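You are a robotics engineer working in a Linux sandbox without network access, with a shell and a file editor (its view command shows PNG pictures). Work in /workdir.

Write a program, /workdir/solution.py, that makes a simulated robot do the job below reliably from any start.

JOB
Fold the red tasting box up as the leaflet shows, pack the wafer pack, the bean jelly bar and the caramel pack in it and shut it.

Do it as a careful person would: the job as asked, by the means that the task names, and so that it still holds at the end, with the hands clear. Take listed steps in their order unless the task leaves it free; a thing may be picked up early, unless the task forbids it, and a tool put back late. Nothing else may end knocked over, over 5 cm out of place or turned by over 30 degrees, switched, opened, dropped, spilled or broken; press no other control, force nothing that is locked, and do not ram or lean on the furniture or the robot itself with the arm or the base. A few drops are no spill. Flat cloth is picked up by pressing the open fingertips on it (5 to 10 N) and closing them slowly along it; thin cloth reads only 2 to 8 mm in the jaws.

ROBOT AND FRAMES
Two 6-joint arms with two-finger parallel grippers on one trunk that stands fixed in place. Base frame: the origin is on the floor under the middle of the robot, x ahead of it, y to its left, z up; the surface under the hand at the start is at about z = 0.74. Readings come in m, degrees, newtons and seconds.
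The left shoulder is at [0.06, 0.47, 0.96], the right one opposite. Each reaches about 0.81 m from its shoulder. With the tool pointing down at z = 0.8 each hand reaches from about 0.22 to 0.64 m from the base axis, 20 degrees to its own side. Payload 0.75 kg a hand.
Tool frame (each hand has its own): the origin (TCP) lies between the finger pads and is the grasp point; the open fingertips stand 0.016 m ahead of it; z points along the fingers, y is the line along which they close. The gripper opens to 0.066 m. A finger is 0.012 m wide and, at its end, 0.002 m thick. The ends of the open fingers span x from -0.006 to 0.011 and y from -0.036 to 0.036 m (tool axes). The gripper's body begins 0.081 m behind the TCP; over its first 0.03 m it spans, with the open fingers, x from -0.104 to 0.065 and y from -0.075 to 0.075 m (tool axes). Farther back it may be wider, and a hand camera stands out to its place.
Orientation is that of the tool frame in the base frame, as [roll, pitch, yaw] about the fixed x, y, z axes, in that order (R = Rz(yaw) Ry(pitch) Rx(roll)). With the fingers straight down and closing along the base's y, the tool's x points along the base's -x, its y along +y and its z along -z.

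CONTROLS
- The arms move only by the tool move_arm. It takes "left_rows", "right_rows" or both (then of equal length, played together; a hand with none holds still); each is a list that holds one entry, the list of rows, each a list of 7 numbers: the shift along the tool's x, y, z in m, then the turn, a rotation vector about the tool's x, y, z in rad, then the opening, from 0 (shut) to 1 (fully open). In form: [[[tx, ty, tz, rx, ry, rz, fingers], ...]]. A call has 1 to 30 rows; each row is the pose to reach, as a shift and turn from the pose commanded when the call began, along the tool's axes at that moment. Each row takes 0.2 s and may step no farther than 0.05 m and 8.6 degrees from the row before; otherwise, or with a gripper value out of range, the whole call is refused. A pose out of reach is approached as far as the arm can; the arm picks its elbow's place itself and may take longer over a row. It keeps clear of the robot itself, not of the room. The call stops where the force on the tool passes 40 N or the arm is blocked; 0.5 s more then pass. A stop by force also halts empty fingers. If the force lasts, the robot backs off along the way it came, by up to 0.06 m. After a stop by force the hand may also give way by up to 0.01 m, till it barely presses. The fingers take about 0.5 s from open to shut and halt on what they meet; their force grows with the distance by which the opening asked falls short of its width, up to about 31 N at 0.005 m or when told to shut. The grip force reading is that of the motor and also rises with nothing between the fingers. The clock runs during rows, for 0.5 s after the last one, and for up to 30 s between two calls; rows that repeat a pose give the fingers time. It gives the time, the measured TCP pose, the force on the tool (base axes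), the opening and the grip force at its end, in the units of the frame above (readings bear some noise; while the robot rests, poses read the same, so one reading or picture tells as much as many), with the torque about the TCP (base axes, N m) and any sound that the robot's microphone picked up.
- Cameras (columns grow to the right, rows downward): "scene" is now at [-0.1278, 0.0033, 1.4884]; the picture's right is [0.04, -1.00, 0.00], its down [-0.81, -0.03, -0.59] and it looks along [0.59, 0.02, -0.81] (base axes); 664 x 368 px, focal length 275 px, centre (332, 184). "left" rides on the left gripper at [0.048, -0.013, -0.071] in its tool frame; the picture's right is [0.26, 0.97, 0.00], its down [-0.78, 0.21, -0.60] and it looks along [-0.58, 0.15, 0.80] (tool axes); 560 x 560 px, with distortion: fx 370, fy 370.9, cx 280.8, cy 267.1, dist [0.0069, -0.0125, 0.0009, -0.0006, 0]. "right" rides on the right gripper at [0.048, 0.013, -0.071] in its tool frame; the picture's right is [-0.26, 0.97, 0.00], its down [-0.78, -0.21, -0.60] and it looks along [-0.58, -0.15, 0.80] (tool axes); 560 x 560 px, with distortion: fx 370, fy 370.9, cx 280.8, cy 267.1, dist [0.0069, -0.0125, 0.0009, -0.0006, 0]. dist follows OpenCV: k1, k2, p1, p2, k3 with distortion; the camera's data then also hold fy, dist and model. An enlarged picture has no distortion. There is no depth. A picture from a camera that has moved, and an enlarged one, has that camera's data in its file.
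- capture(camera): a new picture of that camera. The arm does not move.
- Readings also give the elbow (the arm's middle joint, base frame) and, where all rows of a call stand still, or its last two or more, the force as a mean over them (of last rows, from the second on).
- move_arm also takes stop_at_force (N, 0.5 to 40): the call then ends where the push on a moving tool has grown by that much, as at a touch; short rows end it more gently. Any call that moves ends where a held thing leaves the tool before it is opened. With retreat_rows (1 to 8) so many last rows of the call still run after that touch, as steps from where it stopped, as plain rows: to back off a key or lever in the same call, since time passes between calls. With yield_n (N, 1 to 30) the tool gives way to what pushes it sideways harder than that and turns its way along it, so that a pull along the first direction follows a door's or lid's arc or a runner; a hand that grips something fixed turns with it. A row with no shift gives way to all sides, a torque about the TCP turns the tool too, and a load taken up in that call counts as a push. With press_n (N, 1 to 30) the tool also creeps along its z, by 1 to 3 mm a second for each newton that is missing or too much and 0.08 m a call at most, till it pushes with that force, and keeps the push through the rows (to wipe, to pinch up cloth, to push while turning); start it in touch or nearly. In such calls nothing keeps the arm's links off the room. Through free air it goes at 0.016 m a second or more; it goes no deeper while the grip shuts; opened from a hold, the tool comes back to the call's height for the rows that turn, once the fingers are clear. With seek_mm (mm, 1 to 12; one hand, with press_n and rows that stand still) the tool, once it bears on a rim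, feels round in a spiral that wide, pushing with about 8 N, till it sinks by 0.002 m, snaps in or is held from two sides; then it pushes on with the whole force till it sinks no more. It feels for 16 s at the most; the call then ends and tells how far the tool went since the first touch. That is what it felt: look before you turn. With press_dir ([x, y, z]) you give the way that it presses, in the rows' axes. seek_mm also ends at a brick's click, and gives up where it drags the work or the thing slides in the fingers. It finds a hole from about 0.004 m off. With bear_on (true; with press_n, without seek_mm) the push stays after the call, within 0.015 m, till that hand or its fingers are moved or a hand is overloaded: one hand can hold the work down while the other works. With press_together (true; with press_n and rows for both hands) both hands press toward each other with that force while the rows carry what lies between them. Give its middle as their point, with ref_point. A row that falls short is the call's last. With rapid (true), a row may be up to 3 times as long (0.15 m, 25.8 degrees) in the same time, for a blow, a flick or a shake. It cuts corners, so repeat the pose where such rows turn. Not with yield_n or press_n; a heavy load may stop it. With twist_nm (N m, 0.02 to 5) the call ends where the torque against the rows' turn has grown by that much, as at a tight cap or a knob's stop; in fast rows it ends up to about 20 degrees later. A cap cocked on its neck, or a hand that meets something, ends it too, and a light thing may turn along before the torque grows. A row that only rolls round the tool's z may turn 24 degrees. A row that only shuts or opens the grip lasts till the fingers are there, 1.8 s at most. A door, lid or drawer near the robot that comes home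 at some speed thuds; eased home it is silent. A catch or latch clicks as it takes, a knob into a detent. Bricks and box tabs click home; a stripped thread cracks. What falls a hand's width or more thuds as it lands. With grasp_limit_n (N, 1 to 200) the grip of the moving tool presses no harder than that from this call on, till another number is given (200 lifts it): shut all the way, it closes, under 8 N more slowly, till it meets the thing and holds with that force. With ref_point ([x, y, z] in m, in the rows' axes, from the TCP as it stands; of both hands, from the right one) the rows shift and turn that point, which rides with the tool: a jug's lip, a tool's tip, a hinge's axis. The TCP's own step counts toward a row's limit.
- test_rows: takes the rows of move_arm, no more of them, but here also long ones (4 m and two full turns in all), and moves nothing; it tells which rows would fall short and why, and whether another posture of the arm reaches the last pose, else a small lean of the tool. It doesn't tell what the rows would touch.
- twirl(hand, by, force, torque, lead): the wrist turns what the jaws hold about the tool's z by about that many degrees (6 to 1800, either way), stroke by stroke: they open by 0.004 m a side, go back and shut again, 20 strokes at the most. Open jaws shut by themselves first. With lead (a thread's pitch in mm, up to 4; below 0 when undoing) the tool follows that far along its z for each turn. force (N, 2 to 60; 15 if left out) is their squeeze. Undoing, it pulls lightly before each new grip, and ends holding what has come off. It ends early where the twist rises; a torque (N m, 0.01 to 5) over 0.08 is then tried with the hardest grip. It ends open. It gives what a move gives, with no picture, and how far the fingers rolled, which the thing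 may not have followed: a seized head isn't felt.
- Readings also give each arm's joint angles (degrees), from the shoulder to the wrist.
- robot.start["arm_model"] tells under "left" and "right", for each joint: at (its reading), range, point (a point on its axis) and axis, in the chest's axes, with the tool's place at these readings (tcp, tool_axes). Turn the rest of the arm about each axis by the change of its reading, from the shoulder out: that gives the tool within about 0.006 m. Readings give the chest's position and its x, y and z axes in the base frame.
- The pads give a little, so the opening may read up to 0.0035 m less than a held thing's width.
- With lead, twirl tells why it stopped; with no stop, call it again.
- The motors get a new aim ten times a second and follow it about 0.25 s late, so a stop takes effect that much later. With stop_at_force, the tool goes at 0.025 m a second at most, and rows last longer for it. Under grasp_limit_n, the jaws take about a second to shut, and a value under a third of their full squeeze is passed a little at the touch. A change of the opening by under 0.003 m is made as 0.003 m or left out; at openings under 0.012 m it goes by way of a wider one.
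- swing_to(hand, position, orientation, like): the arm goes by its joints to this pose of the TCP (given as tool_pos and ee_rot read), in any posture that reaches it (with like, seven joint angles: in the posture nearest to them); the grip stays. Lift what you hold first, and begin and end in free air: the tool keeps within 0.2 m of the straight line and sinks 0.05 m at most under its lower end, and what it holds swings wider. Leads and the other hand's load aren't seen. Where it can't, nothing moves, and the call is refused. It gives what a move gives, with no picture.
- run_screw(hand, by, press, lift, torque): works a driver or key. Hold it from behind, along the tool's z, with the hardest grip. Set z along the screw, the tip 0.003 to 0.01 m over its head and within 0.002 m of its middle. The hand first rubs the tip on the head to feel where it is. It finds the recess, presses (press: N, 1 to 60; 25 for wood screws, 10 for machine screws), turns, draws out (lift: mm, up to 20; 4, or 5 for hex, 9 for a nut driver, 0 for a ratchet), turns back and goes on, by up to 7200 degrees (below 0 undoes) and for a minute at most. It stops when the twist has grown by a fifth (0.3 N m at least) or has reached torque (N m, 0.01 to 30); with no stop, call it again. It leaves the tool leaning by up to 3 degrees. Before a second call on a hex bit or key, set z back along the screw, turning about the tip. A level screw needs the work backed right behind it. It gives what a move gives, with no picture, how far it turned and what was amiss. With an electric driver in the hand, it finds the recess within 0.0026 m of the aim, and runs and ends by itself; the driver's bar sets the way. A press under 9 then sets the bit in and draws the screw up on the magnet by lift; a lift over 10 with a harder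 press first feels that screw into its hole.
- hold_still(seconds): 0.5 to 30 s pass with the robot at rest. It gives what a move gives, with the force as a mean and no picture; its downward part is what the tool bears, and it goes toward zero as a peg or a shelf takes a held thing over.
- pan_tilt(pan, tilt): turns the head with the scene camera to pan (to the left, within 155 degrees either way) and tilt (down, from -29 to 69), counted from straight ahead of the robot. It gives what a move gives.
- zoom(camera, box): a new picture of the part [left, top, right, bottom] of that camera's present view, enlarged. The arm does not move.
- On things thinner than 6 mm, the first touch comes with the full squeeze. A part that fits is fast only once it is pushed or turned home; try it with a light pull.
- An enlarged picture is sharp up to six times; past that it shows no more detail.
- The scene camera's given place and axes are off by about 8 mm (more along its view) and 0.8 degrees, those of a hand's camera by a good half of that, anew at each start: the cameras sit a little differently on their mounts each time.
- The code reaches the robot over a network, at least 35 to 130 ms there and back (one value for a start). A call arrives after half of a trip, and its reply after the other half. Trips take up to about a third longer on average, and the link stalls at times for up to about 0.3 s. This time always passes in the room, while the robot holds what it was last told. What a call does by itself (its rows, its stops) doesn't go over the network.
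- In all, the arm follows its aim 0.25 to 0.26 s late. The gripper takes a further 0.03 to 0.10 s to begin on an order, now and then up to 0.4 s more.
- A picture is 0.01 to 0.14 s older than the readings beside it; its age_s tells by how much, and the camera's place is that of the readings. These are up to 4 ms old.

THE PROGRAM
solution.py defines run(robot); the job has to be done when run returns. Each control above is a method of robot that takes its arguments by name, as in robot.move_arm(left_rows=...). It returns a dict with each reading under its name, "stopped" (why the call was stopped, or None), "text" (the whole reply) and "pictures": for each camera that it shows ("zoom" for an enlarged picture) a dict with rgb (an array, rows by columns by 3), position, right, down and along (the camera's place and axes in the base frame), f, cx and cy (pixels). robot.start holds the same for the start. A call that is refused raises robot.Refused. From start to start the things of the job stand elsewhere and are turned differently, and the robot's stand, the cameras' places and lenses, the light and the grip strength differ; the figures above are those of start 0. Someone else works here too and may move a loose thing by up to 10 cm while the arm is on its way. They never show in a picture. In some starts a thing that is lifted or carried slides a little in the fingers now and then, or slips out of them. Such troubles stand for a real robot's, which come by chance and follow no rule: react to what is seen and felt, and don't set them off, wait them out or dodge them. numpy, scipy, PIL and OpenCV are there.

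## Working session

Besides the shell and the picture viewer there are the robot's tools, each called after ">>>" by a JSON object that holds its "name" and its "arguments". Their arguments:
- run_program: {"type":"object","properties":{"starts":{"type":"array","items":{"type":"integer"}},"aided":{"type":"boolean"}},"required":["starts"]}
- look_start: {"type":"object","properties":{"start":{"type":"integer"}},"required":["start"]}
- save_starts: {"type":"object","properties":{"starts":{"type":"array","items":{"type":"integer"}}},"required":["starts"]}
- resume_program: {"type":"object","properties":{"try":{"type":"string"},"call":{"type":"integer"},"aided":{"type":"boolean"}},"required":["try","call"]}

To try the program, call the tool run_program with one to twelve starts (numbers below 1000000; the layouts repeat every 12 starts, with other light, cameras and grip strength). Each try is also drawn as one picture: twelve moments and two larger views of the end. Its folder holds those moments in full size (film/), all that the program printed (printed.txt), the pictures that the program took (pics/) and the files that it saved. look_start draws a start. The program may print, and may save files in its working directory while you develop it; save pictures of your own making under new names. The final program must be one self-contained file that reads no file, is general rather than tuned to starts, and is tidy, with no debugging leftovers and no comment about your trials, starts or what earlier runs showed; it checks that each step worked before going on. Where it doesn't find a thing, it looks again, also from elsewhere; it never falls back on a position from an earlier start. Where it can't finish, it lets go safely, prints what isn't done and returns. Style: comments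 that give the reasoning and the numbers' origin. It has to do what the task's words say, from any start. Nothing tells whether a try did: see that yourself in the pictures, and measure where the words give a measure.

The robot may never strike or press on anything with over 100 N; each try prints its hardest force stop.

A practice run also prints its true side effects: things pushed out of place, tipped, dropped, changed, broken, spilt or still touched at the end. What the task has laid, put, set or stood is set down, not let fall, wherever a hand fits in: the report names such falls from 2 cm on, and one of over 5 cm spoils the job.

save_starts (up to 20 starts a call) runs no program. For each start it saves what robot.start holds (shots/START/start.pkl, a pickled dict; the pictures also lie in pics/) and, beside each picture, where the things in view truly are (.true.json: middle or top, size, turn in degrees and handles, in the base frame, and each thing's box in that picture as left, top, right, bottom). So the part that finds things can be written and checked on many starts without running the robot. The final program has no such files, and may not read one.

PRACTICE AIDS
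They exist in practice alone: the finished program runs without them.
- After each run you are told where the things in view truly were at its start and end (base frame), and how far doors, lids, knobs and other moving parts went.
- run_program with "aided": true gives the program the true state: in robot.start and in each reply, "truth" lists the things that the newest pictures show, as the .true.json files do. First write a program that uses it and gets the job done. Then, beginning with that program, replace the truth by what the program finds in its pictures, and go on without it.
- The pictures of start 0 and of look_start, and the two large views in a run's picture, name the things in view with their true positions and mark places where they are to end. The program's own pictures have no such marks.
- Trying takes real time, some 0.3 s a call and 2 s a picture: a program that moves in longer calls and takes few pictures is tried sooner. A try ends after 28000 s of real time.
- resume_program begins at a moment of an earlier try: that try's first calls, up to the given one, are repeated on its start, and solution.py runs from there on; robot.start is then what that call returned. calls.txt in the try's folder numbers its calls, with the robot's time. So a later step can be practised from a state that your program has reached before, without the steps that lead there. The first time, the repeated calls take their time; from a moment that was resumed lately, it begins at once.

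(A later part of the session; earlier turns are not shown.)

```bash
cd /workdir && ls && ls dev && wc -l dev/*.py && cat dev/mk 2>/dev/null || cat mk
```

```text
__pycache__
cal1.py
cal2.pkl
cal2.py
cal3.py
cal4.py
dev
dry.py
dump.py
dv.py
geo.py
hv.py
lag.py
lag2.py
lag3.py
lag4.py
mk
mont.py
ov.py
pics
rect.npy
rect.py
runs
shots
solution.py
start0
top.py
base.py
box.py
box_old.py
c0.py
c11.py
c5.py
e1.py
e10.py
e11.py
e12.py
e2.py
e3.py
e4.py
e5.py
e6.py
e7.py
e8.py
e9.py
hull.py
kin.py
model.py
motion.py
rig.py
x0.py
x5.py
   13 dev/base.py
  219 dev/box.py
  166 dev/box_old.py
    2 dev/c0.py
    1 dev/c11.py
    2 dev/c5.py
   27 dev/e1.py
   32 dev/e10.py
   30 dev/e11.py
   23 dev/e12.py
   23 dev/e2.py
   31 dev/e3.py
   19 dev/e4.py
   18 dev/e5.py
   33 dev/e6.py
   24 dev/e7.py
   10 dev/e8.py
   14 dev/e9.py
   35 dev/hull.py
   32 dev/kin.py
   46 dev/model.py
   64 dev/motion.py
  117 dev/rig.py
   11 dev/x0.py
   11 dev/x5.py
 1003 total
#!/bin/bash
cd /workdir/dev; cat base.py kin.py model.py hull.py rig.py "$@" > ../solution.py; python3 -m py_compile ../solution.py
```

```bash
cd /workdir && cat dev/box.py dev/e8.py
```

```text
Z=np.array([0,0,1.])
TRUE={'left side':'near','right side':'far','left back ear':'near_b','right back ear':'far_b','left front ear':'near_f','right front ear':'far_f','front wall':'front','wall top':'rim','inner wall':'inner','back wall':'back','lid':'lid','left lid wing':'near_w','right lid wing':'far_w','lid flap':'flap'}
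MID={'near':(-91.5,0),'far':(91.5,0),'near_b':(-116.8,78.2),'far_b':(116.8,78.2),'near_f':(-116.8,-78.2),'far_f':(116.8,-78.2),'front':(0,-81.5),'rim':(0,-130.6),'inner':(0,-137.5),'back':(0,81.5),'lid':(0,130.6),'near_w':(-87.1,207.4),'far_w':(87.1,207.4),'flap':(0,283.6)}
class Box:
    def __init__(s): s.p=np.zeros(3); s.R=np.eye(3); s.ang={n:0.0 for n in HINGES}
    def frames(s,**ang): return panel_frames(s.R,s.p,{**s.ang,**ang})
    def at(s,u,v,z=0,panel='floor',**ang):
        R,p=s.frames(**ang)[panel]; return p+R@np.array([u,v,z])/1000
    def crease(s,name,along,**ang):
        par,pt,ax,_=PANELS[name]; R,p=s.frames(**ang)[par]; ax=np.array(ax,float)
        c=np.array([pt[0],pt[1],0])+np.abs(ax)*along
        return p+R@c/1000,R@np.cross(Z,ax),R[:,2],R@ax
    def from_truth(s,truth):
        A=[];B=[]; piv={}
        for t in truth:
            if t['name']=='red tasting box': c=np.array(t['centre']); yaw=t['yaw']; s.tilt=t['tilt']
            n=TRUE.get(t['name'][16:])
            if n: s.ang[n]=t['now']; piv[n]=t['pivot']
        F=panel_frames(np.eye(3),np.zeros(3),s.ang)
        for n,pv in piv.items():
            R,p=F[n]; A.append((p+R@np.array([*MID[n],0])/1000)[:2]); B.append(pv[:2])
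        if len(A)<3: print('few parts'); return
        A=np.array(A);B=np.array(B); a=A-A.mean(0); b=B-B.mean(0)
        th=np.arctan2((a[:,0]*b[:,1]-a[:,1]*b[:,0]).sum(),(a*b).sum()); s.R=rz(th)
        s.p=np.array([*(B.mean(0)-s.R[:2,:2]@A.mean(0)),0.7415])
    def __str__(s): return f"{s.p[0]*1000:.0f},{s.p[1]*1000:.0f},{np.degrees(np.arctan2(s.R[1,0],s.R[0,0])):.1f} "+' '.join(f'{n}={a:.0f}' for n,a in s.ang.items() if abs(a)>1.5)
class Way:
    def __init__(s,h,keys,cost=0.0,**more): s.h=h; s.keys=keys; s.cost=cost; s.checked=False; s.__dict__.update(more)
    def parts(s): return [hand_parts(p,R,g*GAP) for p,R,g,*_ in s.keys]
def tight(gap,want=0.010): return max(0,1000*(want-gap))**2/4
class Job:
    def __init__(s,robot):
        globals()['JOB']=s; s.g=g=Rig(robot); s.box=Box()
        for h in HANDS: g.arm[h].cal=np.array(CAL[h]); g.arm[h].goal=g.pose(h)
        g.truth=s.state
        s.cam=g.call('capture',camera='scene')['pictures']['scene']; s.look()
    def state(s):
        s.seen=Box(); s.seen.ang=dict(getattr(s,'lastang',s.box.ang)); s.seen.from_truth(s.g.last.get('truth',[])); s.lastang=s.seen.ang
        return str(s.seen)
    def look(s):
        s.state()
        if s.seen.p[2]: s.box=s.seen
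    def park(s,*hands):
        for h in hands or HANDS:
            spot=np.array([0.30,0.47 if h=='left' else -0.45,0.98])
            if np.linalg.norm(s.g.arm[h].goal[0]-spot)>0.01: s.rise(h); s.g.swing(h,spot,DOWN)
    def above(s,h,p,R,q,z=0.88):
        for k in (0.3,.6,1,1.5):
            top=np.array([*(p[:2]+k*0.1*unit(SH[h][:2]-p[:2])),max(z,p[2])])
            try: s.g.arm[h].solve(top,R,q); return top
            except ValueError: pass
        raise ValueError('no way up')
    def rise(s,h):
        a=s.g.arm[h]; p,R=a.goal
        if p[2]<0.875: s.g.go(h,s.above(h,p,R,a.q),R,F=np.zeros(3),step=0.03)
    def reachable(s,ways):
        out=[]
        for w in ways:
            r=s.g.arm[w.h].plan(w.keys)
            if r: w.cost+=r[0]; w.q=r[1]; out.append(w)
        if not out: raise ValueError('no way to reach')
        return sorted(out,key=lambda w:w.cost)
    def check(s,w):
        if not w.checked:
            w.checked=True; w.solids=w.parts()
            w.cost+=max(sum(tight(x) for x in room_gap(A)) for A in w.solids)
            for F in getattr(w,'avoid',()):
                w.cost+=max(tight(min(card_gaps(A,F).values()),0.006) for A in w.solids)
        return w.cost
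    def choose(s,ways):
        best=None
        for w in s.reachable(ways):
            if best and w.cost>=best.cost: break
            if s.check(w)<(best.cost if best else np.inf): best=w
        s.tell(best); return best
    def pair(s,first,second):
        best=(np.inf,); second=s.reachable(second)
        for _,a,b in sorted(((a.cost+b.cost,a,b) for a in s.reachable(first) for b in second),key=lambda x:x[0]):
            if _>=best[0]: break
            cost=s.check(a)+s.check(b)
            if cost<best[0]:
                gap=min(hands_gap(A,B) for A in a.solids for B in b.solids); cost+=tight(gap,0.02)
                if cost<best[0]: best=(cost,a,b,gap)
        print('PLAN gap',round(best[3]*1000),round(best[0])); return best[1],best[2],best[0]
    def tell(s,w): R=w.keys[-1][1]; print('PLAN',w.h,round(w.cost,1),getattr(w,'tag',''),'z',R[:,2].round(1),'x',R[:,0].round(1))
    def enter(s,*ways):
        g=s.g
        for w in ways:
            p,R,grip=w.keys[0][:3]; s.rise(w.h); g.arm[w.h].width=None; g.arm[w.h].at=0
            g.swing(w.h,s.above(w.h,p,R,w.q),R,w.q)
        g.move({w.h:[(w.keys[0][0]+Z*max(0,0.84-w.keys[0][0][2]),*w.keys[0][1:3]),w.keys[0][:3]] for w in ways},step=0.03,grasp_limit_n=200)
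        for w in ways: g.settle(w.h)
def tipped(tip,R,w=0.0,side=0):
    return tip-TIP*R[:,2]-side*w/2*R[:,1],R,w/GAP
def holds(J,h,spots,away,panel='floor',leans=(0,10,20,30,40),w=0.05,avoid=()):
    ways=[]; b=J.box
    for i,(u,v) in enumerate(spots):
        for lean in leans:
            for sign in (1,-1):
                a=np.radians(lean); R=frame(-Z*np.cos(a)-away*np.sin(a),sign*np.cross(Z,away))
                tip=b.at(u,v); tip[2]=0.743+0.006*np.sin(a)
                ways.append(Way(h,[tipped(tip+Z*0.006,R,w),tipped(tip,R,w)],2*i+lean/10,tag=(u,v,lean),avoid=avoid))
    return ways
def press(J,w,N=10):
    J.g.move({w.h:[(*w.keys[1],-Z*k*N) for k in(0,.5,1)]},step=0.008)
def unpress(J,w):
    J.g.move({w.h:[(*w.keys[1],np.zeros(3)),(w.keys[1][0]+Z*0.02,*w.keys[1][1:]),(w.keys[1][0]+Z*0.07,*w.keys[1][1:])]},step=0.03)
def leaning(n,up,phi,lean,toward,sign):
    a,l=np.radians([phi,lean]); y=n*np.cos(a)+up*np.sin(a); z=n*np.sin(a)-up*np.cos(a)
    return frame(z*np.cos(l)-toward*np.sin(l),sign*y)
# panel: outward direction in the flat blank, distance of its free edge, creases that bend
EDGE={'near':((-1,0),140.8),'far':((1,0),140.8),'near_w':((-1,0),128),'far_w':((1,0),128),'flap':((0,1),324),'inner':((0,-1),183.8)}
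OPEN=0.045
class Pad(Way):
    def __init__(s,J,h,name,along,lean,toward,sign,cost,states):
        s.box=b=J.box; s.name=name; s.lean=lean; s.toward=toward; s.sign=sign; s.tag=(along,lean)
        d,far=EDGE[name]; s.d=np.array([*d,0.]); s.edge=(s.d*far+np.abs(s.d[[1,0,2]])*along)/1000; s.n=b.R@s.d
        keys=[s.at({},out=7,rise=12),s.at({},out=7)]+[s.at(x) for x in states]
        if s.slope({})<4: keys.append(s.lift(LIFT[name]))
        Way.__init__(s,h,keys,cost)
    def place(s,ang):
        R,p=s.box.frames(**ang)[s.name]; return p+R@s.edge-T2*R[:,2],R@s.d,R[:,2]
    def slope(s,ang):
        e=s.place(ang)[1]; return (np.degrees(np.arctan2(e[2],e@s.n))+45)%360-45
    def at(s,ang,out=0,rise=0,deep=12,phi=None,w=OPEN):
        E,e,m=s.place(ang); th=s.slope(ang); phi=-6 if phi is None else phi; f=np.radians(phi)
        R=leaning(s.n,Z,phi,s.lean,s.toward,s.sign); z=s.n*np.sin(f)-Z*np.cos(f); y=s.n*np.cos(f)+Z*np.sin(f)
        low=0.740+0.005*abs(R[2,0])
        tip=E+z*min(deep/1000,(E[2]-low)/np.cos(f)) if th-phi<90 else E-e*deep/1000
        return tipped(tip+(out*y+rise*Z)/1000,R,w,s.sign)
    def lift(s,ang,out=0,rise=0):
        p,R,g=s.at({},out,rise); E0=s.place({})[0]; E=s.place(ang)[0]
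        turn=rotv(np.cross(s.n,Z)*np.radians(min(22,s.slope(ang)-s.slope({}))))
        return E+turn@(p-E0),turn@R,g
    def force(s,ang,along,across):
        _,e,m=s.place(ang); return -along*e+across*m
LIFT={'near':{'near':23},'far':{'far':23},'near_w':{'near_w':23},'far_w':{'far_w':23},'flap':{'flap':22},'inner':{'front':7,'rim':19,'inner':17}}
def pads(J,h,name,spots,leans,toward,states):
    return [Pad(J,h,name,along,lean,toward,sign,2*i+abs(lean)/3,states) for i,along in enumerate(spots) for lean in leans for sign in (1,-1)]
def between(a,b,f): return {k:a[k]+(b[k]-a[k])*f for k in b}
def sprung(ang,now): return {k:max(now[k],0.56*(x-12)) for k,x in ang.items()}
def report(J,S,t):
    g=J.g; J.state(); p,R=g.pose(S.h); tip=p+TIP*R[:,2]+S.sign*g.r[S.h+'_grip_width']/2*R[:,1]; Rf,pf=J.seen.frames()[S.name]; x=((tip-pf)@Rf-S.edge)*1000
    print(g.n,t,'r%.1f ov%.1f'%(x@S.d,1.5-x[2]),'f',g.r[S.h+'_gripper_force'],'e',*np.round((p-g.arm[S.h].goal[0])*1000).astype(int),J.seen)
def prise(J,S):
    g=J.g; top=LIFT[S.name]; now={k:J.box.ang[k] for k in top}; zero=np.zeros(3)
    for i in range(2):
        g.move({S.h:[(*S.at({},4,3),zero),(*S.at({},3),-4*Z),(*S.at({}),-3*Z-3*S.n),(*S.at({}),-3*Z-12*S.n)]},step=0.01)
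        way=[between(now,top,f) for f in(.25,.5,.75,1)]
        g.move({S.h:[(*S.lift(x),S.force(x,12,min(3,1.5*(j+1)))) for j,x in enumerate(way)]},turn=7); report(J,S,'lift')
        held=g.r[S.h+'_gripper_force']>2
        g.move({S.h:[(*S.lift(x),S.force(x,8 if held else 0,0)) for x in way[-2::-1]]+[(*S.lift(way[0],7,2),zero),S.at({},7,4)]},turn=7); report(J,S,'down')
        if held: break
    J.box.ang.update(sprung({k:x-2 for k,x in top.items()},now))
def sweep(J,S,states):
    g=J.g; now={k:J.box.ang[k] for k in states[0]}; way=[]
    g.move({S.h:[S.at({},6),(*S.at({},3),-2*Z*(S.slope({})<12)),(*S.at({}),-np.interp(S.slope({}),(10,60),(7,3))*S.n)]},step=0.01); report(J,S,'touch')
    for a,b in zip([now]+states,states):
        n=1+int(abs(S.slope(b)-S.slope(a))/11); part=[between(a,b,(j+1)/n) for j in range(n)]; way+=part
        g.move({S.h:[(*S.at(x),S.force(x,np.interp(S.slope(x),(25,70),(6,0)),3.5)) for x in part]}); report(J,S,[round(x) for x in b.values()])
    return way
def ease(J,S,way):
    rest=S.slope(sprung(way[-1],J.box.ang)); back=[x for x in way[::-1] if S.slope(x)>rest-12]
    J.g.move({S.h:[(*S.at(x),np.zeros(3)) for x in back[2:-1:2]+back[-1:]]+[S.at(back[-1],6),S.at(back[-1],6,30)]}); report(J,S,'off')
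def turn_up(J,S,H,states):
    flat=S.place({})[0][2]<0.743
    J.enter(H,S); press(J,H,20 if flat else 14); J.g.arm[S.h].at=S.sign
    if flat: prise(J,S)
    return sweep(J,S,states)
def standing(J,*states,but=()):
    return [{k:F for k,F in J.box.frames(**x).items() if k not in but and F[0][2,2]<0.97} for x in states]
def fold_side(J,name):
    U,V=J.box.R[:,0],J.box.R[:,1]; s=1 if name=='far' else -1; states=[{name:x} for x in(50,100,146)]
    avoid=[x for x in standing(J,{},states[-1]) if x]; best=None
    for h,o,k in(('left','right',1),('right','left',-1)):
        try: pair=J.pair(pads(J,h,name,(k*45,k*60),(0,10,20,30),k*V,states),[w for away in(-k*V,unit(-k*V-s*U)) for w in holds(J,o,[(-s*20,-k*25),(-s*20,-k*45)],away,avoid=avoid)])
        except ValueError: continue
        if best is None or pair[2]<best[2]: best=pair
    S,H,_=best; J.tell(S); J.tell(H)
    ease(J,S,turn_up(J,S,H,states)); unpress(J,H)
def against(R,w,frames,name,point,bite=0.0):
    F,p=frames[name]; m=F[:,2]; tip=p+F@point-m*0.02; P=SHEETS[name]@F.T+p
    for i in range(5):
        parts=hand_parts(tip-TIP*R[:,2],R,w); tip=tip+m*(min(gap_to(parts[k],P) for k in('f+','f-'))-T2)
    return tipped(tip+m*bite,R,w)
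def pegs(J,h,name,top):
    b=J.box; s=1 if name.startswith('far') else -1; k=1 if name.endswith('b') else -1; point=np.array([s*122,k*(78.2+(33 if k>0 else 37)),0])/1000
    ways=[]; a0=b.ang[name]; angles=np.linspace(a0,top,2+int((top-a0)/14))
    for lean in (0,12,24):
        for y in (b.R[:,0],b.R[:,1]):
            for sign in (1,-1):
                t=unit([*(SH[h]-b.p)[:2],0]); R=frame(-Z*np.cos(np.radians(lean))-t*np.sin(np.radians(lean)),sign*y)
                def at(a,bite=0,R=R): return against(R,0.0,b.frames(**{name:a}),name,point,bite)
                first=at(a0,-0.008)
                ways.append(Way(h,[(first[0]+Z*0.025,*first[1:]),first,at(max(a0,90)),at(top)],lean/3,at=at,angles=angles,name=name,tag=lean))
    return ways
def fold_ear(J,name,top=160):
    g=J.g; V=J.box.R[:,1]; k=1 if name.endswith('b') else -1; h,o=('left','right') if k>0 else('right','left')
    S,H,_=J.pair(pegs(J,h,name,top),holds(J,o,[(0,-k*40),(0,-k*60)],-k*V,avoid=standing(J,{}))); J.tell(S); J.tell(H)
    J.enter(H,S); press(J,H,10); F=lambda a: 1.5*J.box.frames(**{name:a})[name][0][:,2]
    g.move({h:[S.keys[1]]})
    for part in np.array_split(S.angles,3): g.move({h:[(*S.at(a),F(a)) for a in part]}); g.show(h,round(part[-1]))
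    back=[a for a in S.angles[::-1] if a>0.56*(top-12)-15]; last=S.at(back[-1],-0.004)
    g.move({h:[(*S.at(a),np.zeros(3)) for a in back[2:-1:2]]+[last,(last[0]+Z*0.04,*last[1:])]}); g.show(h,'off'); unpress(J,H)
def drag(J,x,y,yaw):
    g=J.g
    for i in range(2):
        J.look(); b=J.box; goal=Box(); goal.p=np.array([x,y,b.p[2]]); goal.R=rz(np.radians(yaw))
        if max(np.linalg.norm(b.at(0,v)-goal.at(0,v)) for v in(-100,250))<0.015: return
        ways=[J.choose([Way(h,[tipped(k.at(-30,v,1.5+dz),frame(-Z,k.R[:,1]),GAP) for k,dz in((b,15),(b,0),(goal,0),(goal,15))])]) for h,v in(('left',230),('right',-110))]
        J.enter(*ways)
        g.move({w.h:[(*w.keys[1],[0,0,0]),(*w.keys[1],-Z*4),(w.keys[2][0]+0.006*unit(w.keys[2][0]-w.keys[1][0]),*w.keys[2][1:]),(*w.keys[2],[0,0,0]),w.keys[3]] for w in ways},step=0.012); g.show('left','drag')
def see(J):
    J.park(); J.g.zoom_at(J.cam,J.box.at(0,60),0.33); J.look(); print(J.g.n,'SEE',J.box)
def resumed(robot):
    J=Job(robot)
    for h in HANDS:
        p,R=J.g.pose(h); J.g.swing(h,p+Z*0.01,R,J.g.q(h))
    see(J); return J
def run(robot):
    J=resumed(robot); g=J.g
    try:
        fold_side(J,'far'); see(J)
        if DRY: J.box.ang['far']=72
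        if J.box.ang['far']>60:
            for e in ('near_b','far_b','near_f','far_f'):
                fold_ear(J,e); see(J)
                if DRY: J.box.ang['far']=72
    finally: g.save()
```

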